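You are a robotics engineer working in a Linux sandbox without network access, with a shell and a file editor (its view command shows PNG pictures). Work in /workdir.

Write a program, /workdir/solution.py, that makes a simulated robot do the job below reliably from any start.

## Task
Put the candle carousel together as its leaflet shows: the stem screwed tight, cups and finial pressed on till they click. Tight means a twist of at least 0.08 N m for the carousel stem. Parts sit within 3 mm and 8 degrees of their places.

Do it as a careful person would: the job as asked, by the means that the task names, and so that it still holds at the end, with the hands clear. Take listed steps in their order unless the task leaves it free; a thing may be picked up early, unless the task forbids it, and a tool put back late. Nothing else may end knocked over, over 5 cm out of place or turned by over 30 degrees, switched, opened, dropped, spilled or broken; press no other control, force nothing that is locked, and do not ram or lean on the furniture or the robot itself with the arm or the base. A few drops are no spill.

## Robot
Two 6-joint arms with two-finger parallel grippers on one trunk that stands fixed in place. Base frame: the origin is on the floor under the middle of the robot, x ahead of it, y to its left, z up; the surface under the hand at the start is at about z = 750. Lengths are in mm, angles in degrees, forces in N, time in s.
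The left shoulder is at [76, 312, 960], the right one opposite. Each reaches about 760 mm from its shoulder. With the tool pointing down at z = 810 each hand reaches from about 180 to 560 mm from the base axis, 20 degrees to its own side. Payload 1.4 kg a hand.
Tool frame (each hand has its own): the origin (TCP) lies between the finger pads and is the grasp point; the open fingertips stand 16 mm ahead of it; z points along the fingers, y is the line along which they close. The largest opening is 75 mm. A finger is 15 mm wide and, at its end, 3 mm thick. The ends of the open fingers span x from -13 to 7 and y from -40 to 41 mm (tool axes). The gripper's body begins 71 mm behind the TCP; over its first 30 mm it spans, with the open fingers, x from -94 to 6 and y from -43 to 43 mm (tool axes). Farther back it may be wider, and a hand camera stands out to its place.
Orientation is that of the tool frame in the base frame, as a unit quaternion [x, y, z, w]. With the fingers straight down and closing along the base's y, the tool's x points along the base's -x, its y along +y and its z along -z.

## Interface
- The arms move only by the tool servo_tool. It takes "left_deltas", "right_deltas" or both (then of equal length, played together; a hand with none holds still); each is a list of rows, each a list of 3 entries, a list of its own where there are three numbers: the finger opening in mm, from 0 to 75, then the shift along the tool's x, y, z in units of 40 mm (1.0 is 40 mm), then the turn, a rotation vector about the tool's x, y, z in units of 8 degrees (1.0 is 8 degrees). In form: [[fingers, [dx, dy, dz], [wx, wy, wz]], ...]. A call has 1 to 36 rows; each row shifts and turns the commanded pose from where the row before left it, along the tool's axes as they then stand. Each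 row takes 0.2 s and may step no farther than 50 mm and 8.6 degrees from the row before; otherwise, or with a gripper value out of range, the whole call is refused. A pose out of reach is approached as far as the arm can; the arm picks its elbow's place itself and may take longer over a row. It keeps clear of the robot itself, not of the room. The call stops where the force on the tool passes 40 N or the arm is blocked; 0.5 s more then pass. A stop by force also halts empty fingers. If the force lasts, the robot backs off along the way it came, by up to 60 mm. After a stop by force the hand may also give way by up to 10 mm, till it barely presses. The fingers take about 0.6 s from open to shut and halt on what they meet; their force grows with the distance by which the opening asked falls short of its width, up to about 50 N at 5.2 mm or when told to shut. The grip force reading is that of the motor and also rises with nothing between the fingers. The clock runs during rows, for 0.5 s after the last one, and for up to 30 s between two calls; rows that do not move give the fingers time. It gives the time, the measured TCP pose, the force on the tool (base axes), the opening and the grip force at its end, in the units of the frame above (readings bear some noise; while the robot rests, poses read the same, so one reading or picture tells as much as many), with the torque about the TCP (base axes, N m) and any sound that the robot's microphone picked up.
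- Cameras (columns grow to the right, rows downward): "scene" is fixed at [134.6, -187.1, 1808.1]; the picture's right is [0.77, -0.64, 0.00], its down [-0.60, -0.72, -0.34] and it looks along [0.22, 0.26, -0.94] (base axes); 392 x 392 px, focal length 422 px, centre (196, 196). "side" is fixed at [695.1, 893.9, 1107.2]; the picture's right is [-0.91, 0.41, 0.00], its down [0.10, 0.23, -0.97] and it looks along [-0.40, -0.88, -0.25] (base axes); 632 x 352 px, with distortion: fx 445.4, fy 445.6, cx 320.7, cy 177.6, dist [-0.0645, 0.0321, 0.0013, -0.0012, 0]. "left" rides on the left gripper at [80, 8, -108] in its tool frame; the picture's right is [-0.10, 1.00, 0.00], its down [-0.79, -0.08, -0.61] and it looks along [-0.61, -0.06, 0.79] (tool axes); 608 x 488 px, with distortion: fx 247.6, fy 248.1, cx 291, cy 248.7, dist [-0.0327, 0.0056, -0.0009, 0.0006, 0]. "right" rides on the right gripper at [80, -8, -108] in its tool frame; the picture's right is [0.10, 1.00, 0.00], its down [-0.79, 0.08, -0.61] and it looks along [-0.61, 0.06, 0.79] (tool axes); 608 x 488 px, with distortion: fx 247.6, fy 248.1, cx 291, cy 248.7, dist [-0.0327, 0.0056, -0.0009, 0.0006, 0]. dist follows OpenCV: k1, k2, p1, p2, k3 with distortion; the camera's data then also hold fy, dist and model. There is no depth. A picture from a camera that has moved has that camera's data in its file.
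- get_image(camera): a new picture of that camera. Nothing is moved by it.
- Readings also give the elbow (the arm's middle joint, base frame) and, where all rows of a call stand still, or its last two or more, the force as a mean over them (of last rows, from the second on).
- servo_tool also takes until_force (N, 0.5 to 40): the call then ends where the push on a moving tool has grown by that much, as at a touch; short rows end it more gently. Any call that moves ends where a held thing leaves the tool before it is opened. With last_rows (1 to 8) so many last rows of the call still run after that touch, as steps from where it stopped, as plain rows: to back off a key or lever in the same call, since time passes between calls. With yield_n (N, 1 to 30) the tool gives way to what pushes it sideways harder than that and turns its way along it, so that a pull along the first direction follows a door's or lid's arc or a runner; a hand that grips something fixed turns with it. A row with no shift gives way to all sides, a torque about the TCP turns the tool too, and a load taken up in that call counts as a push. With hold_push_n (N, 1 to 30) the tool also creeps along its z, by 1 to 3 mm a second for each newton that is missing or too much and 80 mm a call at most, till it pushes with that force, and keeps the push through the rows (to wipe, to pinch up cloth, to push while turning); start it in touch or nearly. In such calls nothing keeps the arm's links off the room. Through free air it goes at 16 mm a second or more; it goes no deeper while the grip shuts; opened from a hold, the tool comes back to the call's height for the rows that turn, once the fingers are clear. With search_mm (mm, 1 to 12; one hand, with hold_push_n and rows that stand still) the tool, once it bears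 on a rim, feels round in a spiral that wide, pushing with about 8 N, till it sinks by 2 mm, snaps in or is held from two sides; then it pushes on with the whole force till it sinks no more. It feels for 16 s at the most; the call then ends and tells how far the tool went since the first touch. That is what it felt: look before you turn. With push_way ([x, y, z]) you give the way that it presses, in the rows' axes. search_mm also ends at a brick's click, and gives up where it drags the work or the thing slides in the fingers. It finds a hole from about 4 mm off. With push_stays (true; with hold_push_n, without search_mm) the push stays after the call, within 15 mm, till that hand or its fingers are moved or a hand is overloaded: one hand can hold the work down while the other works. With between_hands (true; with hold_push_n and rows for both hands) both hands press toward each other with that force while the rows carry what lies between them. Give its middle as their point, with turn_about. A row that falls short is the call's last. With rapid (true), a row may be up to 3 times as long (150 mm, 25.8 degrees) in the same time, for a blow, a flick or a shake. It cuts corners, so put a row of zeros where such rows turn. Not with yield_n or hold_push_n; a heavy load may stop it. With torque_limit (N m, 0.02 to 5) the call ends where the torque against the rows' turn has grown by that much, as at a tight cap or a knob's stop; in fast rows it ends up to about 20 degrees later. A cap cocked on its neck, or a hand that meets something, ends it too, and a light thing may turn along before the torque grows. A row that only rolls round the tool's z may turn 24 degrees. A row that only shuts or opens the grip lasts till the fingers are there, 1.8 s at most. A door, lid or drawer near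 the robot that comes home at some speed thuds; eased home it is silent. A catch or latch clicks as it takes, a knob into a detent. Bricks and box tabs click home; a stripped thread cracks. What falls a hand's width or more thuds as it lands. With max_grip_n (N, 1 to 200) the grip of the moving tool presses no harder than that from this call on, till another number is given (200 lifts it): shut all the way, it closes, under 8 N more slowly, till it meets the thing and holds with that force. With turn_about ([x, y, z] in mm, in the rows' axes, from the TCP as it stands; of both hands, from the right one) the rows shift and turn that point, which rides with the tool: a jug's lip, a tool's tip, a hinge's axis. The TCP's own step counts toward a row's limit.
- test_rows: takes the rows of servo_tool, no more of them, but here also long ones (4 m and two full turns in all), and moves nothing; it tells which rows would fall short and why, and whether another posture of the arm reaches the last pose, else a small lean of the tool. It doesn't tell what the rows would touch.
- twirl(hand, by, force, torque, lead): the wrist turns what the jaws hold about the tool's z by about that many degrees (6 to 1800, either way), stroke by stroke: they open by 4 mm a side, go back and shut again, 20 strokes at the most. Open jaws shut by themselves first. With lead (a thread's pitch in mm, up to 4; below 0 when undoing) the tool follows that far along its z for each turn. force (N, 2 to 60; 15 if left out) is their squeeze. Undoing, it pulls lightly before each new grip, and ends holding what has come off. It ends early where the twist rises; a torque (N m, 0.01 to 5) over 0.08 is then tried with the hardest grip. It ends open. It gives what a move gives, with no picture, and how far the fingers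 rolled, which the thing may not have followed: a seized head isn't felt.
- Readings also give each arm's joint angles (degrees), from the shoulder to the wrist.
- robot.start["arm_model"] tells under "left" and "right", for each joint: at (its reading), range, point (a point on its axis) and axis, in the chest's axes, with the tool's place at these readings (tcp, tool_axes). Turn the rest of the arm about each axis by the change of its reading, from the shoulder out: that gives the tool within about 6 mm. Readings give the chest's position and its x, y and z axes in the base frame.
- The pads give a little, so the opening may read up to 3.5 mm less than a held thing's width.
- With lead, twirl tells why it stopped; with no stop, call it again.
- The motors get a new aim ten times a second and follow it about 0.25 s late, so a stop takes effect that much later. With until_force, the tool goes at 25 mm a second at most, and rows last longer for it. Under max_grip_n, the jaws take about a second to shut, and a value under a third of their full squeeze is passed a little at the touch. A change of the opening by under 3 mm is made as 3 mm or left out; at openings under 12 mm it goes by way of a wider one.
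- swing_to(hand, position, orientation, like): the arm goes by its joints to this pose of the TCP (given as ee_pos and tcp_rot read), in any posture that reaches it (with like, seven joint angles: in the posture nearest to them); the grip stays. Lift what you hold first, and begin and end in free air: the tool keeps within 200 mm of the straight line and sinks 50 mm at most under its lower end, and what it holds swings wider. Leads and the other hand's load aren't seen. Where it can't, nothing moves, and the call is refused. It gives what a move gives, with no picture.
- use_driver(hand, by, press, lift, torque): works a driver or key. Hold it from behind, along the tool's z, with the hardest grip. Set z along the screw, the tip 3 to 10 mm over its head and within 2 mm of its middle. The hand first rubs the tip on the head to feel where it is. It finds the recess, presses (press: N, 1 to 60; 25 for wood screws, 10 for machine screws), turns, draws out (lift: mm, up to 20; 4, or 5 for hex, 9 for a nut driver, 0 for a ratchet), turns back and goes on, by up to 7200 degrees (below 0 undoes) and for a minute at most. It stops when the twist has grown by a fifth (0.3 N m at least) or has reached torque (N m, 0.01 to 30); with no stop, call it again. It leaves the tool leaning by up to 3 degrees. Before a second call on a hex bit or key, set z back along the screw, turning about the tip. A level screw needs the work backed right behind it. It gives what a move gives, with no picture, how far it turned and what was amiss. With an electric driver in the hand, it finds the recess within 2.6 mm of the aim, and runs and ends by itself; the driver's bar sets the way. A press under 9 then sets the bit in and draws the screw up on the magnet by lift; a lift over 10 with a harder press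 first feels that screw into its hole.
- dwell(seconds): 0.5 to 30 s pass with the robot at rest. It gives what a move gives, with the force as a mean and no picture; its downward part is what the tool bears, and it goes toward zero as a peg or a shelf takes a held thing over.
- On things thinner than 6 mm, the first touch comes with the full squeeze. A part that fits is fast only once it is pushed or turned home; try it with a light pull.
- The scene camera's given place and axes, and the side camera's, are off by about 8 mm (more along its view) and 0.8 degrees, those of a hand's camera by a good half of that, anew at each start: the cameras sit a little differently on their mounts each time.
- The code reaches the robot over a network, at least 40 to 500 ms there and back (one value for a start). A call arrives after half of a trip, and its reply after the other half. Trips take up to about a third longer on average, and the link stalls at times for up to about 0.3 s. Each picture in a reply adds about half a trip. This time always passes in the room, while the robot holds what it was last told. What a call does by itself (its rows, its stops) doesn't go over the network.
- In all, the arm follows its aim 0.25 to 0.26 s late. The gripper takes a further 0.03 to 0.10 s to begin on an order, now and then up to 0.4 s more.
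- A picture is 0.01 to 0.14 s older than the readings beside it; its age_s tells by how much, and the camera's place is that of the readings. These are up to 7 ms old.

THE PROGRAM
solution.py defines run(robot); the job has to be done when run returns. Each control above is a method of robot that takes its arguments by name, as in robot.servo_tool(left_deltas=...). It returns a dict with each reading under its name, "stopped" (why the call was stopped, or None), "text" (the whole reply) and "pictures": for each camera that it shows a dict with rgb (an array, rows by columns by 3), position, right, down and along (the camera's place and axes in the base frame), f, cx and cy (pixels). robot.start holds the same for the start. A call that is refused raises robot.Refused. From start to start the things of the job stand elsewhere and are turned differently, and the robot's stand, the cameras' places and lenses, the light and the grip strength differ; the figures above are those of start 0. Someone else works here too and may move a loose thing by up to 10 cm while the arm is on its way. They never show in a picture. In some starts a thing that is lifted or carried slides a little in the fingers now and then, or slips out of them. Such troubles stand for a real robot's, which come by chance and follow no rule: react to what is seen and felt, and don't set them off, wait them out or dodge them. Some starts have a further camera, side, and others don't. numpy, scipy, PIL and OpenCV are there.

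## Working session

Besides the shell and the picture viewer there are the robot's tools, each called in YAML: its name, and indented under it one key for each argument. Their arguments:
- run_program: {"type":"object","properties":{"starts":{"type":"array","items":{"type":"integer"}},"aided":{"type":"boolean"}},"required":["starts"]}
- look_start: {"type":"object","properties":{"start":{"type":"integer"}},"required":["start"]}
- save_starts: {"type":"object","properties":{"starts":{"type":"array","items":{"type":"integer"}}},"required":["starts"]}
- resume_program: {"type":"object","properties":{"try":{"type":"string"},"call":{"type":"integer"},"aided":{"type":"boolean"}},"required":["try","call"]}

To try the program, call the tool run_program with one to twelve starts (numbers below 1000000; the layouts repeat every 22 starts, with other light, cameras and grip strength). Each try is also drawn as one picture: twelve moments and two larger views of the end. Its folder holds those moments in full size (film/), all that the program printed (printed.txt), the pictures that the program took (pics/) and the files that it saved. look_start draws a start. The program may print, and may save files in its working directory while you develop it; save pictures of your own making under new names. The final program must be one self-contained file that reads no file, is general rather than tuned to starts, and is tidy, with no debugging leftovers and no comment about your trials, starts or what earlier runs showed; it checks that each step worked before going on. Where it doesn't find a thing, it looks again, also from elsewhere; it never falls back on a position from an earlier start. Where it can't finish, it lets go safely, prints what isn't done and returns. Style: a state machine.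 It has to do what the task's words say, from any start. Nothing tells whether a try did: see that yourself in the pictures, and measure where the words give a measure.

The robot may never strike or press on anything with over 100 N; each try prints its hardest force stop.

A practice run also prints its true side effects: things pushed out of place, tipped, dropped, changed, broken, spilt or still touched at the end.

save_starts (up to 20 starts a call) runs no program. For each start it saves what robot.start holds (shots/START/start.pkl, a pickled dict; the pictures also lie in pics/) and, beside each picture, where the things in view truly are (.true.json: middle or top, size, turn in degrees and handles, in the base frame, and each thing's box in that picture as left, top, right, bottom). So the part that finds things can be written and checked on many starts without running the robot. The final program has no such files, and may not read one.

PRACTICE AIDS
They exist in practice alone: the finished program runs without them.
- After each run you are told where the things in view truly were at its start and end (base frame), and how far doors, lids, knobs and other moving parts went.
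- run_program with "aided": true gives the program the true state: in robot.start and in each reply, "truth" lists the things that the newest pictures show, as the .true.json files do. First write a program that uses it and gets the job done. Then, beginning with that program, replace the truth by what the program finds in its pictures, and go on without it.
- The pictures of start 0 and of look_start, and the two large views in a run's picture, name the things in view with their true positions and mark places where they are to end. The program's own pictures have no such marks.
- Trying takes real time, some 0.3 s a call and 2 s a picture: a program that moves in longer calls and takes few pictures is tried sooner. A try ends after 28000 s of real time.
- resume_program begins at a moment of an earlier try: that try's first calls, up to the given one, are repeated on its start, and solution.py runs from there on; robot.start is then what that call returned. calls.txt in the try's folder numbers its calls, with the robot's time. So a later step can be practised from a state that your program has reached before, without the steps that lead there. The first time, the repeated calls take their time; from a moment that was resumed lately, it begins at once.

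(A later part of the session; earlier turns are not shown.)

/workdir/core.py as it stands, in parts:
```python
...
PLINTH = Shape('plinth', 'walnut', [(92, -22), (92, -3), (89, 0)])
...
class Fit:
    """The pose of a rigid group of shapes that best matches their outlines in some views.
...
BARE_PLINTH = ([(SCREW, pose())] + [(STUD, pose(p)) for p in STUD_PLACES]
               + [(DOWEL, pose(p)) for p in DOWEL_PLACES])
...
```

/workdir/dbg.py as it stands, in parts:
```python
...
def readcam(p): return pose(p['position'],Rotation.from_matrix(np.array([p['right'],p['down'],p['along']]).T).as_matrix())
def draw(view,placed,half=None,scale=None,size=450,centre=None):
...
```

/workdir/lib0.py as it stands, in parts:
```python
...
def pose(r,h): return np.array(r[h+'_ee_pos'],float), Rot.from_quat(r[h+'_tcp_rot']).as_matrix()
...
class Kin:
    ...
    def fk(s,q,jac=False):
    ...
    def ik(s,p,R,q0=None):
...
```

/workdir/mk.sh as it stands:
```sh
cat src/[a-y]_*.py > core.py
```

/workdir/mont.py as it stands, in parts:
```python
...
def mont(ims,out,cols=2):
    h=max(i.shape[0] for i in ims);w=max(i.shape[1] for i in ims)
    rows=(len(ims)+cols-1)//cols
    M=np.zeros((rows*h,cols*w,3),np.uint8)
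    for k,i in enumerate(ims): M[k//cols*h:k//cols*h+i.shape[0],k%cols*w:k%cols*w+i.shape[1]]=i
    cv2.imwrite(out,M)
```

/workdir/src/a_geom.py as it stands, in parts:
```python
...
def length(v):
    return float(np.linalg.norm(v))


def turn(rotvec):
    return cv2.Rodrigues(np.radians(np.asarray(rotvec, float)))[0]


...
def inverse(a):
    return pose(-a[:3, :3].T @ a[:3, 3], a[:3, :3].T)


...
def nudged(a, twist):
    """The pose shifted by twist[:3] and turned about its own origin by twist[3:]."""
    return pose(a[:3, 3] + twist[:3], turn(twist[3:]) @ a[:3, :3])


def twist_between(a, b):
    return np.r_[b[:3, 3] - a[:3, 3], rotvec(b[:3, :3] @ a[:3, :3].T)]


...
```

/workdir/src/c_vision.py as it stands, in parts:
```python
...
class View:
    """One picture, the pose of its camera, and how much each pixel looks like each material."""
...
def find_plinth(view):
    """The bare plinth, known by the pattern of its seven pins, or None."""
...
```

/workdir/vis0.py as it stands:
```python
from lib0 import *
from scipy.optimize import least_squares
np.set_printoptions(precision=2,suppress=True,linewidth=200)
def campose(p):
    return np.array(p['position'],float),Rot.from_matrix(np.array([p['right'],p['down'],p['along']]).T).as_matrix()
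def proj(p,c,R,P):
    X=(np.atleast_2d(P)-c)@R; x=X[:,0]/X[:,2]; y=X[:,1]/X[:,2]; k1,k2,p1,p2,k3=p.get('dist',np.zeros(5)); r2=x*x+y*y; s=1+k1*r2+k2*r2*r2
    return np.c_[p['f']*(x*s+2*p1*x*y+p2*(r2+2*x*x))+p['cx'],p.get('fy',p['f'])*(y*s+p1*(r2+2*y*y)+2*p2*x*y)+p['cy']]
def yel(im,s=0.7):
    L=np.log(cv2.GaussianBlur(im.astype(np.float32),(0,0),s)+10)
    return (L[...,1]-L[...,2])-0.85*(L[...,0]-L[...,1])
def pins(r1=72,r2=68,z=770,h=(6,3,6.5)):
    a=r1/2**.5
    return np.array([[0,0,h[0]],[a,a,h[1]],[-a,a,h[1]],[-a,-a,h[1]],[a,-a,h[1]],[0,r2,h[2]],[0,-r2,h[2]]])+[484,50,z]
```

```bash
cd /workdir && cat src/c_vision.py && cat lib0.py && cat dbg.py mont.py
```

```text
# ---------------------------------------------------------------- seeing

def ramp(value, low, high):
    return np.clip((value - low) / (high - low), 0, 1)


def sample(image, uv):
    uv = uv.astype(np.float32).reshape(len(uv), -1, 2)
    return cv2.remap(image, uv, None, cv2.INTER_LINEAR, borderMode=cv2.BORDER_REPLICATE)


class View:
    """One picture, the pose of its camera, and how much each pixel looks like each material."""

    def __init__(self, picture, camera):
        self.camera = camera
        self.focal = np.array([picture['f'], picture.get('fy', picture['f'])])
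        self.centre = np.array([picture['cx'], picture['cy']])
        self.lens = np.array(picture.get('dist', np.zeros(5)), float)
        self.rgb = cv2.GaussianBlur(picture['rgb'].astype(np.float32), (0, 0), 0.6)
        self.size = np.array(self.rgb.shape[1::-1])
        self.hidden = np.zeros(self.rgb.shape[:2], np.float32)
        log = np.log(self.rgb + 10)
        self.redness = log[..., 0] - log[..., 1]
        self.yellowness = log[..., 1] - log[..., 2] - 0.85 * self.redness
        self.maps = {}

    def material(self, colour):
        if colour not in self.maps:
            self.maps[colour] = self.classify(colour).astype(np.float32)
        return self.maps[colour]

    def classify(self, colour):
        if colour == 'red':
            return ramp(-self.yellowness, 0.05, 0.45)
        if colour == 'green':
            return ramp(-self.redness, 0.0, 0.3)
        if colour == 'shine':
            return ramp(self.rgb[..., 1], 170, 235)
        warm = ramp(self.redness, -0.1, 0.02)
        if colour == 'brass':
            return ramp(self.yellowness, 0.2, 0.6) * warm
        levels = np.clip(self.yellowness * 200 + 100, 0, 255).astype(np.uint8)
        around = (cv2.medianBlur(levels, 41) - 100.0) / 200
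        return ramp(self.yellowness - around, 0.0, 0.22) * warm

    def project(self, points):
        local = apply(inverse(self.camera), np.atleast_2d(points))
        x, y = np.clip(local[:, :2] / np.maximum(local[:, 2:], 1.0), -2.5, 2.5).T
        k1, k2, p1, p2, k3 = self.lens
        r2 = x * x + y * y
        scale = 1 + r2 * (k1 + r2 * (k2 + r2 * k3))
        bent = np.c_[x * scale + 2 * p1 * x * y + p2 * (r2 + 2 * x * x),
                     y * scale + p1 * (r2 + 2 * y * y) + 2 * p2 * x * y]
        return bent * self.focal + self.centre

    def rays(self, uv):
        bent = (np.atleast_2d(uv) - self.centre) / self.focal
        flat = cv2.undistortPoints(bent.reshape(-1, 1, 2), np.eye(3), self.lens).reshape(-1, 2)
        return unit(np.c_[flat, np.ones(len(flat))]) @ self.camera[:3, :3].T

    def on_level(self, uv, z):
        rays, eye = self.rays(uv), self.camera[:3, 3]
        return eye + rays * ((z - eye[2]) / np.minimum(rays[:, 2:], -1e-3))

    def shows(self, uv):
        inside = ((uv > 4) & (uv < self.size - 5)).all(axis=1)
        return inside & (sample(self.hidden, uv)[:, 0] < 0.01)

    def edges(self, uv, across, colour, reach):
        """For each outline point, how far outward the part's edge lies and how clear it is."""
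        steps = np.arange(-reach - 2.5, reach + 2.6, 0.5)
        line = uv[:, None] + steps[None, :, None] * across[:, None]
        rgb = sample(self.rgb, line)
        own = sample(self.material(colour), line)
        window = lambda v, k: v[:, 5 + k:len(steps) - 5 + k]
        inner = lambda v: (window(v, -2) + window(v, -3) + window(v, -4)) / 3
        outer = lambda v: (window(v, 2) + window(v, 3) + window(v, 4)) / 3
        slopes = [np.linalg.norm(window(rgb, k + 1) - window(rgb, k - 1), axis=2) for k in (-1, 0, 1)]
        fall = inner(own) - outer(own)
        if colour in ('brass', 'pin'):
            shine = sample(self.material('shine'), line)
            fall += 0.6 * np.maximum(inner(shine) - outer(shine), 0) * (1 - outer(own))
        clear = np.clip(fall, 0, 0.6) / 0.6 * ramp(slopes[1], 3, 20)
        clear *= (slopes[1] >= slopes[0]) & (slopes[1] > slopes[2])
        offsets = steps[5:-5]
        best = np.arange(len(uv)), np.argmax(clear * np.exp(-(offsets / reach) ** 2), axis=1)
        before, peak, after = (s[best] for s in slopes)
        fine = 0.25 * (after - before) / np.maximum(2 * peak - before - after, 1e-6)
        return offsets[best[1]] + np.clip(fine, -0.25, 0.25), clear[best]

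    def outline(self, shape, at, others=()):
        """The shape's outline points that nothing hides: place, normal, pixel, pixel normal, scale."""
        eye = self.camera[:3, 3]
        own_eye = apply(inverse(at), eye)
        spacing = length(own_eye) / self.focal[0] * np.clip(shape.radius / 4, 1.2, 2.5)
        points, normals = shape.outline(own_eye, spacing)
        points, normals = apply(at, points), normals @ at[:3, :3].T
        uv = self.project(points)
        keep = self.shows(uv) if len(uv) else np.zeros(0, bool)
        for other, other_at in others:
            if keep.any() and other_at is not at:
                back = inverse(other_at)
                rays = unit(points + 0.7 * normals - eye) @ back[:3, :3].T
                ahead = np.inf if other.colour == shape.colour else np.linalg.norm(points - eye, axis=1) - 3
                keep &= other.depth(apply(back, eye), rays) >= ahead
        points, normals, uv = points[keep], normals[keep], uv[keep]
        if not len(uv):
            return None
        tangent = unit(self.project(points + 0.1 * unit(np.cross(normals, points - eye))) - uv)
        across = np.c_[tangent[:, 1], -tangent[:, 0]]
        scale = ((self.project(points + 0.1 * normals) - uv) * across).sum(axis=1) / 0.1
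        return points, normals, uv, across * np.sign(scale)[:, None], np.abs(scale)


class Fit:
    """The pose of a rigid group of shapes that best matches their outlines in some views.

    spread is how far the start pose may be off: three shifts and three turns along `axes`.
    """

    def __init__(self, views, members, start, spread, axes=None, others=(), reaches=(9, 6, 4, 3, 2, 2)):
        frame = np.kron(np.eye(2), np.eye(3) if axes is None else axes)
        prior = frame @ np.diag(np.asarray(spread, float) ** -2) @ frame.T
        self.pose = start
        for reach in reaches:
            rows, offsets, clear = self.measure(views, members, others, reach)
            drift, step = twist_between(start, self.pose), np.zeros(6)
            for _ in range(4):
                weights = clear / (1 + ((offsets - rows @ step) / (0.3 * reach)) ** 2) / (0.5 * reach) ** 2
                self.seen = rows.T @ (rows * weights[:, None])
                step = np.linalg.solve(self.seen + prior, rows.T @ (weights * offsets) - prior @ drift)
            self.pose = nudged(self.pose, step)
        self.cover = np.linalg.inv(self.seen + prior)
        self.count = len(clear)
        self.hits = (clear > 0.25) & (np.abs(offsets - rows @ step) < 1.0)
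        self.match = float(self.hits.mean()) if self.count else 0.0

    def measure(self, views, members, others, reach):
        placed = [(shape, self.pose @ local) for shape, local in members]
        rows, offsets, clear, self.owner = [np.zeros((0, 6))], [[]], [[]], []
        for view, (index, (shape, at)) in itertools.product(views, enumerate(placed)):
            found = view.outline(shape, at, placed + list(others))
            if found is not None:
                points, normals, uv, across, scale = found
                arm = np.radians(np.cross(points - self.pose[:3, 3], normals))
                rows.append(np.c_[normals, arm] * scale[:, None])
                offset, clearness = view.edges(uv, across, shape.colour, reach)
                offsets.append(offset)
                clear.append(clearness)
                self.owner += [index] * len(uv)
        self.owner = np.array(self.owner, int)
        return np.vstack(rows), np.concatenate(offsets), np.concatenate(clear)


BARE_PLINTH = ([(SCREW, pose())] + [(STUD, pose(p)) for p in STUD_PLACES]
               + [(DOWEL, pose(p)) for p in DOWEL_PLACES])


def find_plinth(view):
    """The bare plinth, known by the pattern of its seven pins, or None."""
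    blobs = cv2.GaussianBlur(view.material('pin'), (0, 0), 1.5) - cv2.GaussianBlur(view.material('pin'), (0, 0), 5)
    v, u = np.nonzero((blobs >= cv2.dilate(blobs, np.ones((9, 9)))) & (blobs > 0.1) & (view.hidden < 0.5))
    if len(u) < 5:
        return None
    spots = view.on_level(np.c_[u, v].astype(float), PLINTH_Z + 4)[:, :2]
    spots = spots[np.linalg.norm(spots, axis=1) < 800]
    pins = np.array([local[:3, 3] for _, local in BARE_PLINTH])
    guesses = []
    for middle, stud in itertools.permutations(spots, 2):
        if abs(length(stud - middle) - length(pins[1])) < 9:
            guess = pose(np.r_[middle, PLINTH_Z], turn(Z * (bearing(stud - middle) - bearing(pins[1]))))
            gaps = np.linalg.norm(apply(guess, pins)[:, None, :2] - spots, axis=2).min(axis=1)
            crowd = (np.linalg.norm(spots - middle, axis=1) < 80).sum()
            guesses.append((np.exp(-(gaps / 9) ** 2).sum() - 0.2 * max(crowd - 7, 0), guess))
    guesses.sort(key=lambda g: -g[0])
    fits = [Fit([view], BARE_PLINTH, guess, [20, 20, 12, 3, 3, 10]) for _, guess in guesses[:4]]
    best = max(fits, key=lambda f: f.hits.sum(), default=None)
    return best if best and best.match > 0.45 and len(set(best.owner[best.hits])) >= 6 else None


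import numpy as np, cv2, pickle, time
from scipy.spatial.transform import Rotation as Rot
def pose(r,h): return np.array(r[h+'_ee_pos'],float), Rot.from_quat(r[h+'_tcp_rot']).as_matrix()
DOWN=np.diag([-1.,1,-1])
def Rz(a): return Rot.from_euler('z',a,degrees=True).as_matrix()
def Ry(a): return Rot.from_euler('y',a,degrees=True).as_matrix()
def Rx(a): return Rot.from_euler('x',a,degrees=True).as_matrix()
def rows(p0,R0,p1,R1,w,step=40,ang=8):
    rv=Rot.from_matrix(R0.T@R1).as_rotvec(degrees=True)
    n=int(max(1,np.ceil(np.linalg.norm(p1-p0)/step),np.ceil(np.linalg.norm(rv)/ang)))
    out=[];R=R0
    for i in range(n):
        out.append([float(w),list(map(float,R.T@(p1-p0)/n/40)),list(map(float,rv/n/8))])
        R=R@Rot.from_rotvec(rv/n,degrees=True).as_matrix()
    return out
class A:
    def __init__(s,robot):
        s.robot=robot; s.r=robot.start; s.cmd={h:pose(s.r,h) for h in('left','right')}; s.w={'left':75,'right':75}; s.log=[]
    def go(s,h,p,R,w=None,step=40,**kw):
        if w is not None: s.w[h]=w
        p=np.array(p,float)
        rr=rows(*s.cmd[h],p,R,s.w[h],step)
        for i in range(0,len(rr),36):
            t=time.time()
            s.r=s.robot.servo_tool(**{h+'_deltas':rr[i:i+36]},**kw)
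        s.cmd[h]=(p,R)
        q,Q=pose(s.r,h)

        s.log.append(s.r)
        return s.r
    def pic(s,c):
        t=time.time()
        r=s.robot.get_image(camera=c); s.log.append(r); return r
    def save(s): pickle.dump(s.log,open('log.pkl','wb'))
class Kin:
    def __init__(s,start,h):
        m=start['arm_model'][h]; s.idx=[0,1,3,4,5,6]
        s.at=np.array(m['at'])[s.idx]; s.rng=np.array(m['range'])[s.idx]
        s.pt=np.array(m['point'])[s.idx]+start['chest position']; s.ax=np.array(m['axis'])[s.idx]; s.ax/=np.linalg.norm(s.ax,axis=1)[:,None]
        s.tcp=np.array(m['tcp'])+start['chest position']; s.R=Rot.from_matrix(np.array(m['tool_axes']).T).as_matrix()
    def fk(s,q,jac=False):
        R=np.eye(3);t=np.zeros(3);P=[];Ax=[]
        for i in range(6):
            P.append(R@s.pt[i]+t);Ax.append(R@s.ax[i])
            Q=cv2.Rodrigues(s.ax[i]*np.radians(q[i]-s.at[i]))[0]
            t=t+R@(s.pt[i]-Q@s.pt[i]);R=R@Q
        p=R@s.tcp+t
        if jac:
            J=np.array([np.r_[np.cross(a,p-c),a] for a,c in zip(Ax,P)]).T
            return p,R@s.R,J,np.array(P)
        return p,R@s.R
    def ik(s,p,R,q0=None):
        q=np.array(s.at if q0 is None else q0,float)
        for it in range(60):
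            a,B,J,_=s.fk(q,True)
            e=np.r_[p-a,200*Rot.from_matrix(R@B.T).as_rotvec()]
            if np.linalg.norm(e)<0.02: break
            J[3:]*=200
            d=np.degrees(np.linalg.solve(J.T@J+4*np.eye(6),J.T@e)); q=q+d*min(1,20/np.abs(d).max())
        return q,np.linalg.norm(e),min((q-s.rng[:,0]).min(),(s.rng[:,1]-q).min())
def look(target,yaw,tilt,pt=(35,0,90),roll=0):
    R=Rz(yaw)@Rx(roll)@Ry(-tilt)@DOWN
    return np.array(target,float)-R@np.array(pt,float),R
from core import *
from mont import mont
import pickle,time
np.set_printoptions(precision=2,suppress=True,linewidth=200)
def readcam(p): return pose(p['position'],Rotation.from_matrix(np.array([p['right'],p['down'],p['along']]).T).as_matrix())
def draw(view,placed,half=None,scale=None,size=450,centre=None):
    O=[(s,view.outline(s,a,placed)) for s,a in placed]; O=[(s,o) for s,o in O if o is not None]
    if not O: return np.zeros((size,size,3),np.uint8)
    uv=np.vstack([o[2] for _,o in O]); c=(uv.min(0)+uv.max(0))/2 if centre is None else np.array(centre)
    half=half or max(np.ptp(uv,axis=0).max()/2+10,20); k=size/(2*half)
    M=np.array([[-k,0,size/2+k*c[0]],[0,-k,size/2+k*c[1]]])
    im=cv2.warpAffine((255*(view.rgb/255)**0.8).astype(np.uint8)[...,::-1].copy(),M,(size,size),flags=cv2.INTER_CUBIC)
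    for s,(P,N,uv,ac,sc) in O:
        off,cl=view.edges(uv,ac,s.colour,2)
        for q,o,w in zip(uv,off,cl):
            cv2.circle(im,tuple(int(v) for v in np.round((M@np.r_[q,1])*16)),18,(0,255,0) if w>.25 and abs(o)<1 else (255,0,255),-1,cv2.LINE_AA,4)
    return im
import sys,cv2,numpy as np
def mont(ims,out,cols=2):
    h=max(i.shape[0] for i in ims);w=max(i.shape[1] for i in ims)
    rows=(len(ims)+cols-1)//cols
    M=np.zeros((rows*h,cols*w,3),np.uint8)
    for k,i in enumerate(ims): M[k//cols*h:k//cols*h+i.shape[0],k%cols*w:k%cols*w+i.shape[1]]=i
    cv2.imwrite(out,M)
```

View /workdir/start0/pics/000_scene.png

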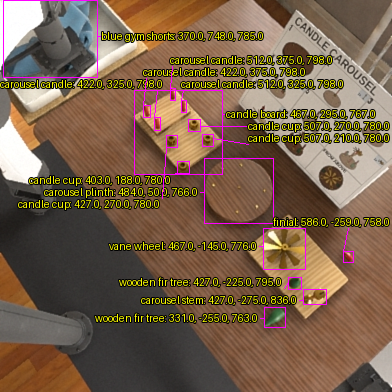

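```bash
cd /workdir && cat tab.py; python tab.py | head -70; cat solution.py; cat t4.py
```

```text
import pickle, json, glob,sys
for i in map(int,sys.argv[1:]):
    s=pickle.load(open(f'shots/{i}/start.pkl','rb'))
    seen={}
    for f in glob.glob(f'shots/{i}/pics/*.true.json'):
        for t in json.load(open(f))['things']:
            seen[(t['name'],tuple(t['centre']))]=t
    p=s['pictures']['scene']
    print('==',i,len(s['pictures']),'L',[int(v) for v in s['left_ee_pos']],'R',[int(v) for v in s['right_ee_pos']], 'scene',p['position'].astype(int),p['rgb'].shape[:2],int(p['f']), s['pictures']['left']['f'],end=' ')
    last=None
    for k in sorted(seen):
        t=seen[k]
        n={'carousel candle':'cand','carousel plinth':'PL','carousel stem':'stem','candle cup':'cup','wooden fir tree':'tree','vane wheel':'vane','candle board':'CB','trimmings board':'TB','finial':'fin'}.get(t['name'])
        if n is None: continue
        if n!=last: print('|',n,end=' ')
        elif n=='cand' and not t['tilt']: continue
        last=n
        print(','.join(str(int(v)) for v in t['centre'])+(f"/y{t['yaw']:.0f}" if n in('PL','CB','TB') or t['tilt'] else '')+(f"/T{t['tilt']}" if t['tilt'] else ''),end=' ')
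    print()
import numpy as np, cv2, pickle, time
from scipy.spatial.transform import Rotation as Rot
def pose(r,h): return np.array(r[h+'_ee_pos'],float), Rot.from_quat(r[h+'_tcp_rot']).as_matrix()
DOWN=np.diag([-1.,1,-1])
def Rz(a): return Rot.from_euler('z',a,degrees=True).as_matrix()
def Ry(a): return Rot.from_euler('y',a,degrees=True).as_matrix()
def Rx(a): return Rot.from_euler('x',a,degrees=True).as_matrix()
def rows(p0,R0,p1,R1,w,step=40,ang=8):
    rv=Rot.from_matrix(R0.T@R1).as_rotvec(degrees=True)
    n=int(max(1,np.ceil(np.linalg.norm(p1-p0)/step),np.ceil(np.linalg.norm(rv)/ang)))
    out=[];R=R0
    for i in range(n):
        out.append([float(w),list(map(float,R.T@(p1-p0)/n/40)),list(map(float,rv/n/8))])
        R=R@Rot.from_rotvec(rv/n,degrees=True).as_matrix()
    return out
class A:
    def __init__(s,robot):
        s.robot=robot; s.r=robot.start; s.cmd={h:pose(s.r,h) for h in('left','right')}; s.w={'left':75,'right':75}; s.log=[]
    def go(s,h,p,R,w=None,step=40,**kw):
        if w is not None: s.w[h]=w
        p=np.array(p,float)
        rr=rows(*s.cmd[h],p,R,s.w[h],step)
        for i in range(0,len(rr),36):
            t=time.time()
            s.r=s.robot.servo_tool(**{h+'_deltas':rr[i:i+36]},**kw)
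        s.cmd[h]=(p,R)
        q,Q=pose(s.r,h)

        s.log.append(s.r)
        return s.r
    def pic(s,c):
        t=time.time()
        r=s.robot.get_image(camera=c); s.log.append(r); return r
    def save(s): pickle.dump(s.log,open('log.pkl','wb'))
class Kin:
    def __init__(s,start,h):
        m=start['arm_model'][h]; s.idx=[0,1,3,4,5,6]
        s.at=np.array(m['at'])[s.idx]; s.rng=np.array(m['range'])[s.idx]
        s.pt=np.array(m['point'])[s.idx]+start['chest position']; s.ax=np.array(m['axis'])[s.idx]; s.ax/=np.linalg.norm(s.ax,axis=1)[:,None]
        s.tcp=np.array(m['tcp'])+start['chest position']; s.R=Rot.from_matrix(np.array(m['tool_axes']).T).as_matrix()
    def fk(s,q,jac=False):
        R=np.eye(3);t=np.zeros(3);P=[];Ax=[]
        for i in range(6):
            P.append(R@s.pt[i]+t);Ax.append(R@s.ax[i])
            Q=cv2.Rodrigues(s.ax[i]*np.radians(q[i]-s.at[i]))[0]
            t=t+R@(s.pt[i]-Q@s.pt[i]);R=R@Q
        p=R@s.tcp+t
        if jac:
            J=np.array([np.r_[np.cross(a,p-c),a] for a,c in zip(Ax,P)]).T
            return p,R@s.R,J,np.array(P)
        return p,R@s.R
    def ik(s,p,R,q0=None):
        q=np.array(s.at if q0 is None else q0,float)
        for it in range(60):
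            a,B,J,_=s.fk(q,True)
            e=np.r_[p-a,200*Rot.from_matrix(R@B.T).as_rotvec()]
            if np.linalg.norm(e)<0.02: break
            J[3:]*=200
            d=np.degrees(np.linalg.solve(J.T@J+4*np.eye(6),J.T@e)); q=q+d*min(1,20/np.abs(d).max())
        return q,np.linalg.norm(e),min((q-s.rng[:,0]).min(),(s.rng[:,1]-q).min())
def look(target,yaw,tilt,pt=(35,0,90),roll=0):
    R=Rz(yaw)@Rx(roll)@Ry(-tilt)@DOWN
    return np.array(target,float)-R@np.array(pt,float),R
def run(robot):
    a=A(robot); 
    pl=[t for t in robot.start['truth'] if t['name']=='carousel plinth'][0]['centre']; c=np.array([pl[0],pl[1],772.])
    rng=np.random.default_rng(int(abs(robot.start['left_ee_pos'][0]*10)))
    data=[]
    def pic(h,tag):
        r=robot.dwell(seconds=0.5)
        im=robot.get_image(camera=h)
        data.append(dict(h=h,r=r,pic=im['pictures'][h],cmd=a.cmd[h],truth=im['truth'],tag=tag))
    for h,sg in (('left',1),('right',-1)):
        a.go(h,[270,sg*330,980],Ry(-10)@DOWN)
    for h,sg in (('left',1),('right',-1)):
        K=Kin(robot.start,h); L=[]
        a.go(h,[260,sg*150,900],DOWN); pic(h,'f')
        a.go(h,[260,sg*150,900],DOWN,20); pic(h,'f')
        a.go(h,[260,sg*150,980],DOWN,75)
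        for tg,yaw in (([480,sg*380,760],sg*10),([480,sg*220,760],-sg*15),([480,sg*80,760],-sg*30)):
            a.go(h,*look(tg,yaw,20,(25,0,215))); pic(h,'s')
        while len(L)<12:
            yaw=-sg*30+rng.uniform(-100,100); tilt=rng.uniform(-35,45); roll=rng.uniform(-15,15)
            R=Rz(yaw)@Rx(roll)@Ry(-tilt)@DOWN
            p=c-R@np.array([rng.uniform(-30,45),rng.uniform(-60,60),rng.uniform(80,190)])
            cam=p+R@np.array([80,0,-108]); tl=R.T@(c-cam)
            if tl[0]/tl[2]<-0.35: continue
            if p[2]<850 or cam[2]<890 or ((p[1]<c[1]-160 or cam[1]<c[1]-200) and min(p[2],cam[2]-30)<935) or cam[1]>c[1]+200 and cam[2]<900: continue
            q,e,m=K.ik(p,R)
            if e<0.5 and m>6: L.append((yaw,p,R))
        L.sort(key=lambda x:x[0])
        a.go(h,[400,sg*50,980],Ry(-25)@DOWN)
        for _,p,R in L:
            r=a.go(h,p,R); 
            if r['stopped']: print('stop',r['stopped']); break
            pic(h,'p')
        a.go(h,[400,sg*50,980],Ry(-25)@DOWN)
        a.go(h,[270,sg*330,980],Ry(-10)@DOWN)
    pickle.dump((robot.start,data),open('data.pkl','wb'))
from vis0 import *
import sys
obs=pickle.load(open('obs.pkl','rb'))
DD={n:pickle.load(open(f'runs/007_start{n}/data.pkl','rb')) for n in obs}
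S=[]
for n in obs:
    for h in('left','right'):
        K=Kin(DD[n][0],h); L=[]
        for d,o in zip(DD[n][1],obs[n]):
            if d['h']!=h: continue
            q=np.array(d['r'][h+'_joint angles'])[K.idx]; p,R,J,P=K.fk(q,True)
            qc=K.ik(*d['cmd'],q)[0]
            c,C=campose(d['pic'])
            # gravity torques with rough masses
            ms=[(1.0,(P[1]+P[2])/2,1),(1.0,(P[2]+P[3])/2,2),(0.4,P[3],2),(0.4,P[4],3),(0.9,p+R@[-40,0,-120],5)]
            tau=np.array([sum(np.cross((x-P[i])/1000,[0,0,-9.8*m])@J[3:,i] for m,x,l in ms if l>=i) for i in range(6)])
            Jc=J.copy(); Jc[:3]+=np.cross(J[3:].T,c-p).T
            L.append(dict(p=d['pic'],o=o,c=c,C=C,J=Jc,tau=tau,s=np.tanh((qc-q)/0.3),R=R,q=q))
        S.append((n,h,L))
def res(x,L,P,detail=False):
    out=[]
    for l in L:
        dq=x[:6]+x[12:18]*l['tau']+x[18:24]*l['s']
        tw=l['J']@np.radians(dq)
        c=l['c']+tw[:3]+l['R']@x[6:9]+x[24:27]; C=Rot.from_rotvec(tw[3:]+l['R']@np.radians(x[9:12])).as_matrix()@l['C']
        out.append((proj(l['p'],c,C,P[l['o'][:,0].astype(int)])-l['o'][:,1:]).ravel())
    return out if detail else np.concatenate(out)
def run(sig,scale,z,verbose=True):
    P=pins(72*scale,74.3*scale,z,(4,3,6)); tot=0
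    for n,h,L in S:
        r=least_squares(lambda x:np.r_[res(x*sig,L,P)/0.5,x],np.zeros(27),loss='soft_l1',f_scale=2); x=r.x*sig; tot+=r.cost
        if verbose: print(n,h,'med %.2f'%np.median(np.abs(res(x,L,P))),'dq',x[:6],'mount',x[6:12],'sag',x[12:18],'bl',x[18:24],x[24:])
    return tot
base=np.r_[[3]*6,[3]*3,[.4]*3,[1e-6]*15]
if __name__=='__main__':
  s=base.copy(); s[12:24]=0.5
  for sc,z in ((0.87,772),(0.9,772),(0.917,772),(0.93,772),(0.917,768),(0.917,776),(0.917,780)):
    print(sc,z,run(s,sc,z,False))
  run(base,0.917,772)
  run(s,0.917,772)
```

```bash
cd /workdir && python tab.py $(seq 0 21) | sed 's/L \[.*\] 2[0-9][0-9.]* //' | cut -c1-520
```

```text
== 0 4 L [253, 478, 967] R [270, -447, 967] scene [ 134 -187 1808] (392, 392) 421 247.6 | CB 467,295,767/y0 | cup 403,188,780 427,270,780 507,210,780 507,270,780 | cand 422,325,798 | PL 484,50,766/y-90 | stem 427,-275,836 | fin 586,-259,758/y179/T90 | vane 467,-145,776 | tree 331,-255,763/y-90/T90 427,-225,795 
== 1 4 L [252, 478, 985] R [306, -126, 970] scene [ 469   39 1784] (392, 392) 377 247.6 | CB 467,295,767/y0 | cup 401,240,780 450,286,780 453,192,780 507,270,780 | cand 422,325,798 | PL 496,41,766/y-88 | stem 427,-275,836 | fin 374,-253,758/y138/T90 | TB 467,-195,762/y-180 | vane 467,-145,776 | tree 427,-225,795 480,-269,795 
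== 2 4 L [253, 476, 1015] R [265, -70, 969] scene [ 212  -17 1761] (392, 392) 365 247.6 | CB 467,295,767/y0 | cup 427,270,780 429,161,765/y57/T56 492,191,780 507,270,780 | cand 422,325,798 | PL 484,50,766/y-90 | stem 427,-275,836 | fin 371,-253,758/y169/T90 | TB 467,-195,762/y-180 | vane 467,-145,776 | tree 427,-225,795 507,-275,795 
== 3 4 L [287, 170, 1002] R [284, -421, 968] scene [ 713  123 1814] (392, 392) 328 247.6 | CB 467,345,767/y0 | cup 394,264,780 427,320,780 481,314,780 507,260,780 | cand 422,375,798 | PL 515,104,766/y-95 | stem 427,-225,836 | fin 507,-175,781 | TB 467,-145,762/y-180 | vane 467,-95,776 | tree 427,-175,795 507,-225,795 
== 4 4 L [284, 177, 1004] R [285, -427, 967] scene [ 224  281 1808] (392, 392) 394 247.6 | CB 467,345,767/y0 | cup 372,312,765/y77/T56 396,220,766/y-177/T67 507,260,780 509,307,780 | cand 422,375,798 | PL 491,97,766/y-90 | stem 427,-225,836 | fin 621,-211,758/y0/T90 | TB 467,-145,762/y-180 | vane 467,-95,776 | tree 427,-175,795 469,-216,795 
== 5 4 L [333, 215, 969] R [265, -56, 971] scene [ 681  164 1749] (392, 392) 382 247.6 | CB 472,344,767/y-2 | cup 400,309,780 404,242,780 476,218,766/y9/T68 486,328,780 | cand 428,375,798 | PL 484,100,766/y-90 | stem 427,-225,836 | fin 465,-187,774/y35/T90 | TB 467,-145,762/y-180 | vane 467,-77,776 | tree 427,-175,795 522,-169,795 
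== 6 4 L [253, 477, 969] R [273, -449, 967] scene [ 251   80 1849] (392, 392) 332 247.6 | CB 517,295,767/y0 | cup 448,219,780 453,280,780 506,212,780 557,270,780 | cand 472,325,798 | PL 483,44,766/y-91 | stem 477,-275,836 | fin 615,-245,758/y-41/T90 | vane 517,-145,776 | tree 477,-225,795 557,-275,795 
== 7 4 L [233, 493, 967] R [285, -426, 967] scene [ 206  -20 1846] (392, 392) 326 247.6 | CB 470,351,767/y2 | cup 416,223,766/y-2/T62 456,330,780 488,214,764/y126/T112 511,327,780 | cand 423,429,798 | PL 500,94,766/y-89 | stem 427,-225,836 | fin 471,-188,774/y56/T90 | vane 467,-95,776 | tree 427,-175,795 583,-145,763/y-103/T90 
== 8 4 L [283, 429, 968] R [235, -489, 1000] scene [  74 -141 1803] (392, 392) 369 247.6 | cup 418,90,780 427,170,780 480,103,780 507,170,780 | cand 422,225,798 | PL 522,-52,766/y-83 | stem 427,-375,836 | fin 542,-249,774/y-144/T90 | vane 431,-235,776 | tree 427,-325,795 536,-341,795 
== 9 4 L [342, 200, 969] R [315, -105, 969] scene [ 666  214 1726] (392, 392) 339 247.6 | CB 467,295,767/y0 | cup 394,207,780 396,258,780 447,208,780 457,285,780 | cand 422,325,798 | PL 484,50,766/y-90 | stem 427,-275,836 | fin 565,-132,758/y26/T90 | TB 467,-195,762/y-180 | vane 467,-145,776 | tree 427,-225,795 477,-272,795 
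== 10 4 L [249, 479, 966] R [274, -445, 1001] scene [ 273  -17 1861] (392, 392) 328 247.6 | cup 445,244,780 505,278,780 528,216,780 557,270,780 | cand 472,325,798 | PL 463,49,766/y95 | stem 477,-275,836 | fin 557,-225,781 | vane 517,-145,776 | tree 381,-205,763/y-85/T90 384,-106,763/y100/T90 
== 11 4 L [232, 496, 967] R [285, -422, 967] scene [ 132  266 1799] (392, 392) 368 247.6 | CB 467,345,767/y0 | cup 377,330,766/y-94/T71 393,256,780 501,332,780 507,260,780 | cand 422,375,798 | PL 468,94,766/y87 | stem 427,-225,836 | fin 507,-175,781 | vane 467,-95,776 | tree 427,-175,795 507,-225,795 
== 12 4 L [286, 432, 976] R [288, -166, 1027] scene [ 287 -243 1764] (392, 392) 360 247.6 | cup 451,182,780 504,61,765/y173/T56 557,170,780 563,117,780 | cand 472,225,798 | PL 553,-59,766/y-90 | stem 477,-375,836 | fin 603,-337,758/y-148/T90 | vane 542,-243,776 | tree 383,-210,763/y-86/T90 396,-314,763/y-81/T90 
== 13 4 L [340, 199, 969] R [271, -449, 987] scene [ 674 -109 1817] (392, 392) 375 247.6 | CB 467,295,767/y0 | cup 428,237,780 444,170,766/y9/T71 507,210,780 507,270,780 | cand 422,325,798 | PL 484,50,766/y-90 | stem 427,-275,836 | fin 581,-235,758/y21/T90 | TB 467,-195,762/y-180 | vane 476,-114,776 | tree 427,-225,795 482,-233,795 
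== 14 4 L [253, 475, 966] R [270, -447, 967] scene [  84  279 2155] (392, 392) 514 247.6 | cup 456,203,780 477,270,780 557,210,780 557,270,780 | cand 472,325,798 | PL 552,53,766/y-177 | stem 477,-275,836 | fin 586,-190,774/y116/T90 | vane 497,-119,776 | tree 477,-225,795 557,-275,795 
== 15 4 L [282, 430, 967] R [236, -490, 968] scene [ 217 -214 1837] (392, 392) 367 247.6 | cup 477,170,780 493,105,780 557,110,780 557,170,780 | cand 472,225,798 | PL 490,-50,766/y-90 | stem 477,-375,836 | fin 614,-288,758/y35/T90 | vane 517,-245,776 | tree 477,-325,795 654,-298,763/y95/T90 
== 16 4 L [252, 476, 965] R [272, -449, 1008] scene [ 180  219 1807] (392, 392) 408 247.6 | CB 467,295,767/y0 | cup 427,210,780 427,270,780 473,206,780 507,270,780 | cand 422,325,798 | PL 518,49,766/y-80 | stem 427,-275,836 | fin 379,-238,758/y-171/T90 | vane 467,-145,776 | tree 427,-225,795 507,-275,795 
== 17 4 L [279, 433, 969] R [318, -233, 970] scene [ 288 -283 1752] (392, 392) 376 247.6 | cup 416,155,764/y-155/T112 491,172,780 556,180,780 557,110,780 | cand 472,225,798 | PL 554,-48,766/y-85 | stem 477,-375,836 | fin 516,-339,774/y-94/T90 | TB 517,-295,762/y-180 | vane 517,-245,776 | tree 477,-325,795 568,-370,795 
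== 18 4 L [235, 492, 1012] R [284, -427, 965] scene [ 261 -279 1817] (392, 392) 466 247.6 | CB 517,351,767/y1 | cup 428,265,766/y-110/T61 500,267,780 555,243,780 558,327,780 | cand 470,430,798 | PL 471,95,766/y179 | stem 477,-225,836 | fin 605,-258,758/y-162/T90 | TB 517,-145,762/y-180 | vane 493,-71,776 | tree 513,-159,795 642,-49,763/y91/T90 
== 19 4 L [337, 206, 969] R [287, -417, 965] scene [ 504  188 1860] (392, 392) 335 247.6 | CB 514,366,767/y4 | cup 453,341,780 474,260,780 505,329,780 555,344,780 | cand 464,443,798 | PL 490,116,766/y-167 | stem 477,-225,836 | fin 583,-191,774/y39/T90 | TB 517,-145,762/y-180 | vane 517,-95,776 | tree 477,-175,795 530,-216,795 
== 20 4 L [267, 450, 966] R [257, -474, 998] scene [   5 -266 2130] (392, 392) 538 247.6 | cup 477,160,780 507,222,780 540,120,766/y-178/T71 557,220,780 | cand 472,275,798 | PL 534,0,766/y-90 | stem 477,-325,836 | fin 576,-272,774/y106/T90 | vane 472,-177,776 | tree 477,-275,795 557,-325,795 
== 21 4 L [281, 433, 968] R [331, -214, 970] scene [ 580   55 1791] (392, 392) 381 247.6 | cup 377,113,766/y130/T66 427,170,780 473,109,780 507,170,780 | cand 422,225,798 | PL 516,-51,766/y-85 | stem 427,-375,836 | fin 507,-325,781 | TB 467,-295,762/y-180 | vane 473,-223,776 | tree 352,-277,763/y-89/T90 487,-374,795 
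```

```bash
cd /workdir && cat > t9.py <<'E'
from dbg import *
import sys,glob
out={}
for f in sorted(glob.glob('runs/009_start*/data.pkl'))+sorted(glob.glob('runs/007_start*/data.pkl')):
    start,data=pickle.load(open(f,'rb')); L=[]
    for i,d in enumerate(data):
        if d.get('tag','p') in('f',): continue
        v=View(d['pic'],readcam(d['pic']))
        fit=find_plinth(v)
        if fit is None: continue
        fit=Fit([v],BARE_PLINTH,fit.pose,[30,30,30,10,10,10],reaches=(3,2,2,1.5))
        L.append(dict(i=i,h=d['h'],pose=fit.pose,seen=fit.seen,match=fit.match,n=fit.count,cam=v.camera))
    out[f]=L
    print(f,len(data),len(L),np.round(np.mean([l['match'] for l in L]),2))
pickle.dump(out,open('fits.pkl','wb'))
E
sh mk.sh; time python t9.py; python - <<'E'
import pickle
s,d=pickle.load(open('/workdir/runs/009_start2/data.pkl','rb'))
print(d[0]['r']['text']); print(d[0]['r'].keys()); print(s['arm_model']['left']); print(d[0]['pic'].keys())
E
```

```text
runs/009_start10/data.pkl 34 28 0.78
runs/009_start12/data.pkl 25 12 0.82
runs/009_start17/data.pkl 34 29 0.85
runs/009_start18/data.pkl 34 27 0.79
runs/009_start2/data.pkl 34 26 0.73
runs/009_start21/data.pkl 34 28 0.85
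runs/009_start5/data.pkl 34 28 0.84
runs/009_start7/data.pkl 34 28 0.85
runs/007_start0/data.pkl 40 35 0.76
runs/007_start22/data.pkl 40 38 0.75
runs/007_start44/data.pkl 40 33 0.82
t: 6.5
left_ee_pos: [251.6, 156.4, 899.3]
left_tcp_rot: [0.007, 1.0, 0.005, -0.009]
left_wrist_force: [-1.6, 2.2, -1.1]
left_mean force: [-1.61, 1.32, -0.3]
left_ft_torque: [0.04, 0.04, -0.05]
left_width: 74.9
left_gripper_force: 0.1
left_joint angles: [31.5, 5.1, 0.0, 118.2, 57.9, 90.0, 30.7]
left_elbow: [96.8, 277.0, 1223.0]
right_ee_pos: [270.8, -332.2, 980.3]
right_tcp_rot: [0.007, 0.997, -0.009, 0.079]
right_wrist_force: [2.2, 0.7, 0.7]
right_mean force: [1.95, 0.1, 1.11]
right_ft_torque: [-0.01, 0.0, -0.03]
right_width: 74.9
right_gripper_force: 0.1
right_joint angles: [-7.4, -11.9, 0.0, 114.2, 68.5, 89.9, -6.5]
right_elbow: [26.0, -296.0, 1218.1]
chest position: [0.0, 0.1, 960.0]
chest axes: [[1.0, 0.0, 0.0], [0.0, 1.0, 0.0], [0.0, 0.0, 1.0]]
dict_keys(['stopped', 'text', 't', 'left_ee_pos', 'left_tcp_rot', 'left_wrist_force', 'left_mean force', 'left_ft_torque', 'left_width', 'left_gripper_force', 'left_joint angles', 'left_elbow', 'right_ee_pos', 'right_tcp_rot', 'right_wrist_force', 'right_mean force', 'right_ft_torque', 'right_width', 'right_gripper_force', 'right_joint angles', 'right_elbow', 'chest position', 'chest axes', 'truth', 'pictures'])
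{'at': [-36.4, 5.75, 0.0, 90.53, 83.81, 90.65, -35.49], 'range': [[-148.0, 173.0], [-88.0, 118.0], [0.0, 0.0], [2.0, 175.0], [-88.0, 88.0], [2.0, 178.0], [-118.0, 118.0]], 'point': [[60.0, 300.0, -40.9], [76.1, 311.8, 0.0], [76.1, 311.8, 0.0], [97.4, 327.6, 262.7], [298.7, 476.0, 295.5], [330.4, 499.3, 221.4], [298.3, 476.2, 186.2]], 'axis': [[0.0, 0.0, -1.0], [-0.5934, 0.8049, 0.0], [0.0, 0.0, 0.0], [-0.5934, 0.8049, 0.0], [-0.5934, 0.8049, 0.0], [0.8049, 0.5934, -0.0015], [0.008, -0.0082, 0.9999]], 'slides': [False, False, False, False, False, False, False], 'tcp': [253.3, 476.6, 55.6], 'tool_axes': [[-0.9998, -0.0159, 0.0078], [-0.0158, 0.9998, 0.0083], [-0.008, 0.0082, -0.9999]]}
dict_keys(['position', 'right', 'down', 'along', 'f', 'cx', 'cy', 'fy', 'dist', 'model', 'age_s', 'rgb'])
real	2m17.943s
user	2m13.630s
sys	0m0.361s
```

```bash
cd /workdir && cat > t10.py <<'E'
from dbg import *
from lib0 import Kin
from scipy.optimize import least_squares
F=pickle.load(open('fits.pkl','rb'))
S={}
for f,L in F.items():
    start,data=pickle.load(open(f,'rb'))
    pl=[t for d in data for t in d.get('truth',[]) if t['name']=='carousel plinth'][0]
    K={h:Kin(start,h) for h in('left','right')}
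    O=[]
    for l in L:
        if l['match']<0.6: continue
        d=data[l['i']]; h=l['h']; k=K[h]
        q=np.array(d['r'][h+'_joint angles'])[k.idx]; p,R,J,P=k.fk(q,True)
        qc=k.ik(*d['cmd'],q)[0]
        ms=[(1.0,(P[1]+P[2])/2,1),(1.0,(P[2]+P[3])/2,2),(0.4,P[3],2),(0.4,P[4],3),(0.9,p+R@[-40,0,-120],5)]
        tau=np.array([sum(np.cross((x-P[i])/1000,[0,0,-9.8*m])@J[3:,i] for m,x,ll in ms if ll>=i) for i in range(6)])
        c=l['cam'][:3,3]; Jc=J.copy(); Jc[:3]+=np.cross(J[3:].T,c-p).T
        cov=np.linalg.inv(l['seen']/4+np.eye(6)*1e-4)+np.diag([.3,.3,.3,.1,.1,.1])**2
        O.append(dict(h=int(h=='right'),q=q,J=Jc,R=R,tau=tau,s=np.tanh((qc-q)/.3),cam=l['cam'],rel=inverse(l['cam'])@l['pose'],W=np.linalg.cholesky(np.linalg.inv(cov)).T))
    S[f]=(pl,O)
def resid(x,pl,O,raw=False):
    out=[]
    T=nudged(pose([pl['centre'][0],pl['centre'][1],772],turn(Z*(pl['yaw']+90))),x[48:54])
    for o in O:
        y=x[24*o['h']:24*o['h']+24]
        dq=y[:6]+y[12:18]*o['tau']+y[18:24]*o['s']
        tw=o['J']@np.radians(dq); tw[3:]=np.degrees(tw[3:])
        cam=nudged(o['cam'],tw+np.r_[o['R']@y[6:9],o['R']@y[9:12]])
        A=cam@o['rel']
        if A[:3,0]@T[:3,0]<0: A=A@pose(axes=turn(Z*180))
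        e=twist_between(T,A); out.append(e if raw else o['W']@e)
    return np.array(out)
def run(sig,mean,verbose=True):
    tot=0; XS=[]
    for f,(pl,O) in S.items():
        s=np.r_[sig,sig,.5,.5,1,1e-6,1e-6,.5]; m=np.r_[mean,mean,np.zeros(6)]
        r=least_squares(lambda x:np.r_[resid(m+x*s,pl,O).ravel(),x],np.zeros(54),loss='soft_l1',f_scale=2,max_nfev=8); x=m+r.x*s; tot+=r.cost
        e=resid(x,pl,O,True); XS.append(x)
        if verbose:
            print(f[5:17],len(O),'med',np.median(np.abs(e),axis=0),x[48:51])
            for y in(x[:24],x[24:48]): print('   dq',y[:6].round(1),'m',y[6:9].round(1),y[9:12].round(1),'sag',y[13:18].round(2),'bl',y[18:24].round(1))
    return tot,np.array(XS)
if __name__=='__main__':
    t,XS=run(np.r_[[3]*6,[4]*3,[.5]*3,[.4]*6,[.3]*6],np.zeros(24)); print(t)
    Y=np.vstack([XS[:,:24],XS[:,24:48]]); print(Y.mean(0).reshape(4,6)); print(Y.std(0).reshape(4,6))
E
time python t10.py
```

```text
009_start10/ 28 med [0.28 0.42 0.34 0.5  0.2  0.17] [-0.45  0.   -0.77]
   dq [-0.7 -0.3 -0.5  1.   0.1  1.2] m [ 1.7 -1.  -0.5] [-0.1  0.6  0. ] sag [ 0.03  0.07  0.15 -0.2  -0.  ] bl [-0.2 -0.1 -0.  -0.1 -0.1 -0.2]
   dq [-0.3 -0.4  1.   0.2 -0.  -1.6] m [-1.5  3.1  1.3] [-0.4 -0.6 -0.1] sag [ 0.08 -0.19  0.3  -0.13 -0.  ] bl [-0.1 -0.2 -0.1 -0.  -0.1 -0.1]
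009_start12/ 12 med [0.92 0.84 0.49 0.24 0.87 0.2 ] [ 0.03  0.01 -0.04]
   dq [0. 0. 0. 0. 0. 0.] m [0. 0. 0.] [0. 0. 0.] sag [0. 0. 0. 0. 0.] bl [0. 0. 0. 0. 0. 0.]
   dq [-0.4 -1.7  0.3 -0.5 -0.3  2.3] m [-2.5  0.9 -1.1] [-0.1 -0.3  0. ] sag [ 0.07  0.03 -0.01  0.01  0.  ] bl [-0.  -0.  -0.1 -0.  -0.1 -0. ]
009_start17/ 29 med [0.45 0.64 0.45 0.35 0.29 0.07] [-0.09  0.03 -0.05]
   dq [-1.9  1.8 -0.9  1.8 -2.6  1. ] m [-6.7 -3.1  4.4] [ 0.1 -0.3  0.1] sag [-0.05 -0.03  0.07 -0.07  0.  ] bl [-0.2 -0.1  0.1  0.1 -0.1 -0.1]
   dq [-0.5 -1.5  0.6 -0.5 -1.2 -1.6] m [1.5 0.9 1.9] [-0.2 -0.  -0.1] sag [ 0.1   0.04  0.04 -0.06  0.  ] bl [-0.3 -0.1  0.1  0.1 -0.1 -0. ]
009_start18/ 27 med [0.33 0.42 0.29 0.28 0.18 0.1 ] [-0.15  0.01 -0.08]
   dq [-0.5  0.7 -0.2  0.9 -0.1 -0.3] m [-2.4  4.2 -3.6] [ 0.3 -0.2 -0.1] sag [-0.01 -0.09  0.19  0.02  0.  ] bl [-0.3 -0.1  0.   0.  -0.2 -0.1]
   dq [-0.3 -0.6 -0.3  0.2  0.3  1.2] m [-3.6  4.9  7.2] [-0.3 -0.  -0.1] sag [ 0.06  0.09  0.23 -0.15 -0.  ] bl [-0.2 -0.1  0.1  0.  -0.1 -0. ]
009_start2/d 26 med [0.43 0.52 0.31 0.3  0.31 0.1 ] [-0.32  0.23 -0.23]
   dq [-0.4  1.5 -3.8  3.5  0.5 -1.5] m [-2.1 -3.8  6.6] [-0.2  0.6  0.2] sag [-0.03  0.21  0.66 -0.33 -0.  ] bl [-0.1 -0.2 -0.2 -0.1 -0.1 -0. ]
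   dq [ 0.7 -0.8  0.  -0.4  1.   0.1] m [ 4.5  3.  -1.6] [-0.1 -0.4 -0.1] sag [0.06 0.02 0.01 0.03 0.  ] bl [-0.2 -0.1 -0.  -0.  -0.1 -0.1]
009_start21/ 28 med [0.5  0.92 0.52 0.28 0.35 0.14] [ 0. -0. -0.]
   dq [ 0.9 -0.4 -0.1 -0.6  1.3 -2.1] m [ 1.   2.1 -0.5] [-0.2  0.  -0. ] sag [ 0.04 -0.02 -0.01  0.01  0.  ] bl [-0.1 -0.   0.1 -0.  -0.  -0. ]
   dq [-0.4  0.1 -0.   0.3 -1.3 -0.3] m [-2.8 -1.8  1.2] [ 0.1 -0.1  0.1] sag [ 0.03 -0.01 -0.02 -0.01  0.  ] bl [-0. -0.  0. -0.  0. -0.]
009_start5/d 28 med [0.8  0.59 0.6  0.46 0.22 0.16] [-0.01  0.   -0.03]
   dq [ 0.9 -0.2 -0.  -0.1  2.8 -0.5] m [-3.4  0.7  0.8] [-0.1 -0.2 -0. ] sag [-0.02 -0.03 -0.   -0.02  0.  ] bl [-0.1 -0.   0.  -0.   0.  -0. ]
   dq [ 0.4  0.1  0.   0.8  2.3 -1.4] m [ 1.7 -0.5 -0.6] [ 0.   0.1 -0. ] sag [ 0.01  0.01  0.03 -0.    0.  ] bl [-0. -0.  0. -0.  0. -0.]
009_start7/d 28 med [0.33 0.34 0.31 0.31 0.29 0.11] [0.15 0.27 0.19]
   dq [-1.   0.1 -0.4  0.6 -1.6 -0.3] m [-1.4  2.2  3.1] [ 0.1  0.3 -0.1] sag [ 0.01  0.08  0.39 -0.09 -0.01] bl [-0.3 -0.1  0.   0.  -0.1 -0.1]
   dq [ 0.4 -2.4  1.6 -2.5 -1.  -1.2] m [ 1.8  0.1 -1.2] [ 0.4  0.1 -0. ] sag [ 0.13  0.04 -0.12  0.11  0.  ] bl [-0.2 -0.  -0.  -0.  -0.1  0. ]
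007_start0/d 35 med [0.57 0.61 0.53 0.35 0.7  0.13] [0.72 0.15 0.44]
   dq [ 0.1 -3.2  2.4 -2.3  0.1  2.5] m [-1.2  0.9  2.9] [-0.1 -0.3 -0.1] sag [ 0.18 -0.05 -0.28  0.11  0.  ] bl [-0.2 -0.  -0.   0.  -0.1 -0.1]
   dq [ 1.1 -6.9  2.2 -2.6  0.6  2.1] m [ 15.1  -5.6 -10.5] [ 0.1 -0.7  0.2] sag [ 0.45 -0.11 -0.32  0.21  0.  ] bl [-0.2 -0.1  0.1 -0.1 -0.3 -0.2]
007_start22/ 38 med [0.5  0.74 0.37 0.46 1.22 0.11] [0.17 0.03 0.01]
   dq [ 0.1 -2.7  1.  -1.8  0.   1.9] m [ 6.1  1.4 -4.5] [-0.1  0.1 -0.1] sag [ 0.14  0.08 -0.01  0.06  0.  ] bl [-0.2  0.   0.   0.  -0.2 -0. ]
   dq [ 1.4 -2.8  1.  -2.1  1.1  2.5] m [ 8.   2.7 -4.4] [-0.2  0.  -0. ] sag [ 0.15 -0.   -0.1   0.07  0.  ] bl [-0.1  0.1  0.  -0.1 -0.1 -0. ]
007_start44/ 33 med [1.86 1.84 1.46 0.37 2.2  0.84] [ 0.01 -0.   -0.  ]
   dq [-0.2 -0.5  0.2  0.2 -0.5  1.4] m [ 0.9 -0.1 -0.5] [ 0.  0. -0.] sag [-0.08  0.02  0.    0.    0.  ] bl [-0. -0.  0.  0. -0.  0.]
   dq [ 0.8 -0.3 -0.6 -0.8 -0.1  1.8] m [-0.   0.9  0.1] [-0. -0.  0.] sag [ 0.   -0.07 -0.01  0.    0.  ] bl [-0.  0. -0.  0. -0. -0.]
2698.367668181508
[[ 0.01 -0.92  0.16 -0.21  0.07  0.33]
 [ 0.67  0.55  0.02 -0.04 -0.06 -0.02]
 [-0.    0.06  0.    0.05 -0.02 -0.  ]
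 [-0.14 -0.05  0.01 -0.02 -0.08 -0.06]]
[[0.75 1.81 1.21 1.43 1.2  1.49]
 [4.54 2.48 3.74 0.19 0.31 0.09]
 [0.   0.11 0.08 0.21 0.11 0.  ]
 [0.1  0.06 0.07 0.06 0.08 0.06]]
real	0m12.689s
user	0m17.453s
sys	0m0.196s
```

```bash
cd /workdir && cat > t11.py <<'E'
from dbg import *
F=pickle.load(open('fits.pkl','rb'))
ims=[]
for f in ['runs/009_start17/data.pkl','runs/009_start7/data.pkl']:
    start,data=pickle.load(open(f,'rb'))
    L=sorted(F[f],key=lambda l:(l['cam'][2,3]-772))[:2]
    for l in L:
        d=data[l['i']]; v=View(d['pic'],l['cam'])
        placed=[(s,l['pose']@a) for s,a in BARE_PLINTH]
        dist=[length(a[:3,3]-l['cam'][:3,3]) for s,a in placed]
        for k in (0,1+np.argmin(dist[1:5]),5+np.argmin(dist[5:])):
            ims.append(draw(v,[placed[k]],half=22,size=300))
        ims.append(draw(v,placed+[(PLINTH,l['pose'])],size=300))
mont(ims,'v1.png',4)
E
python t11.py
```

```text
(no output)
```

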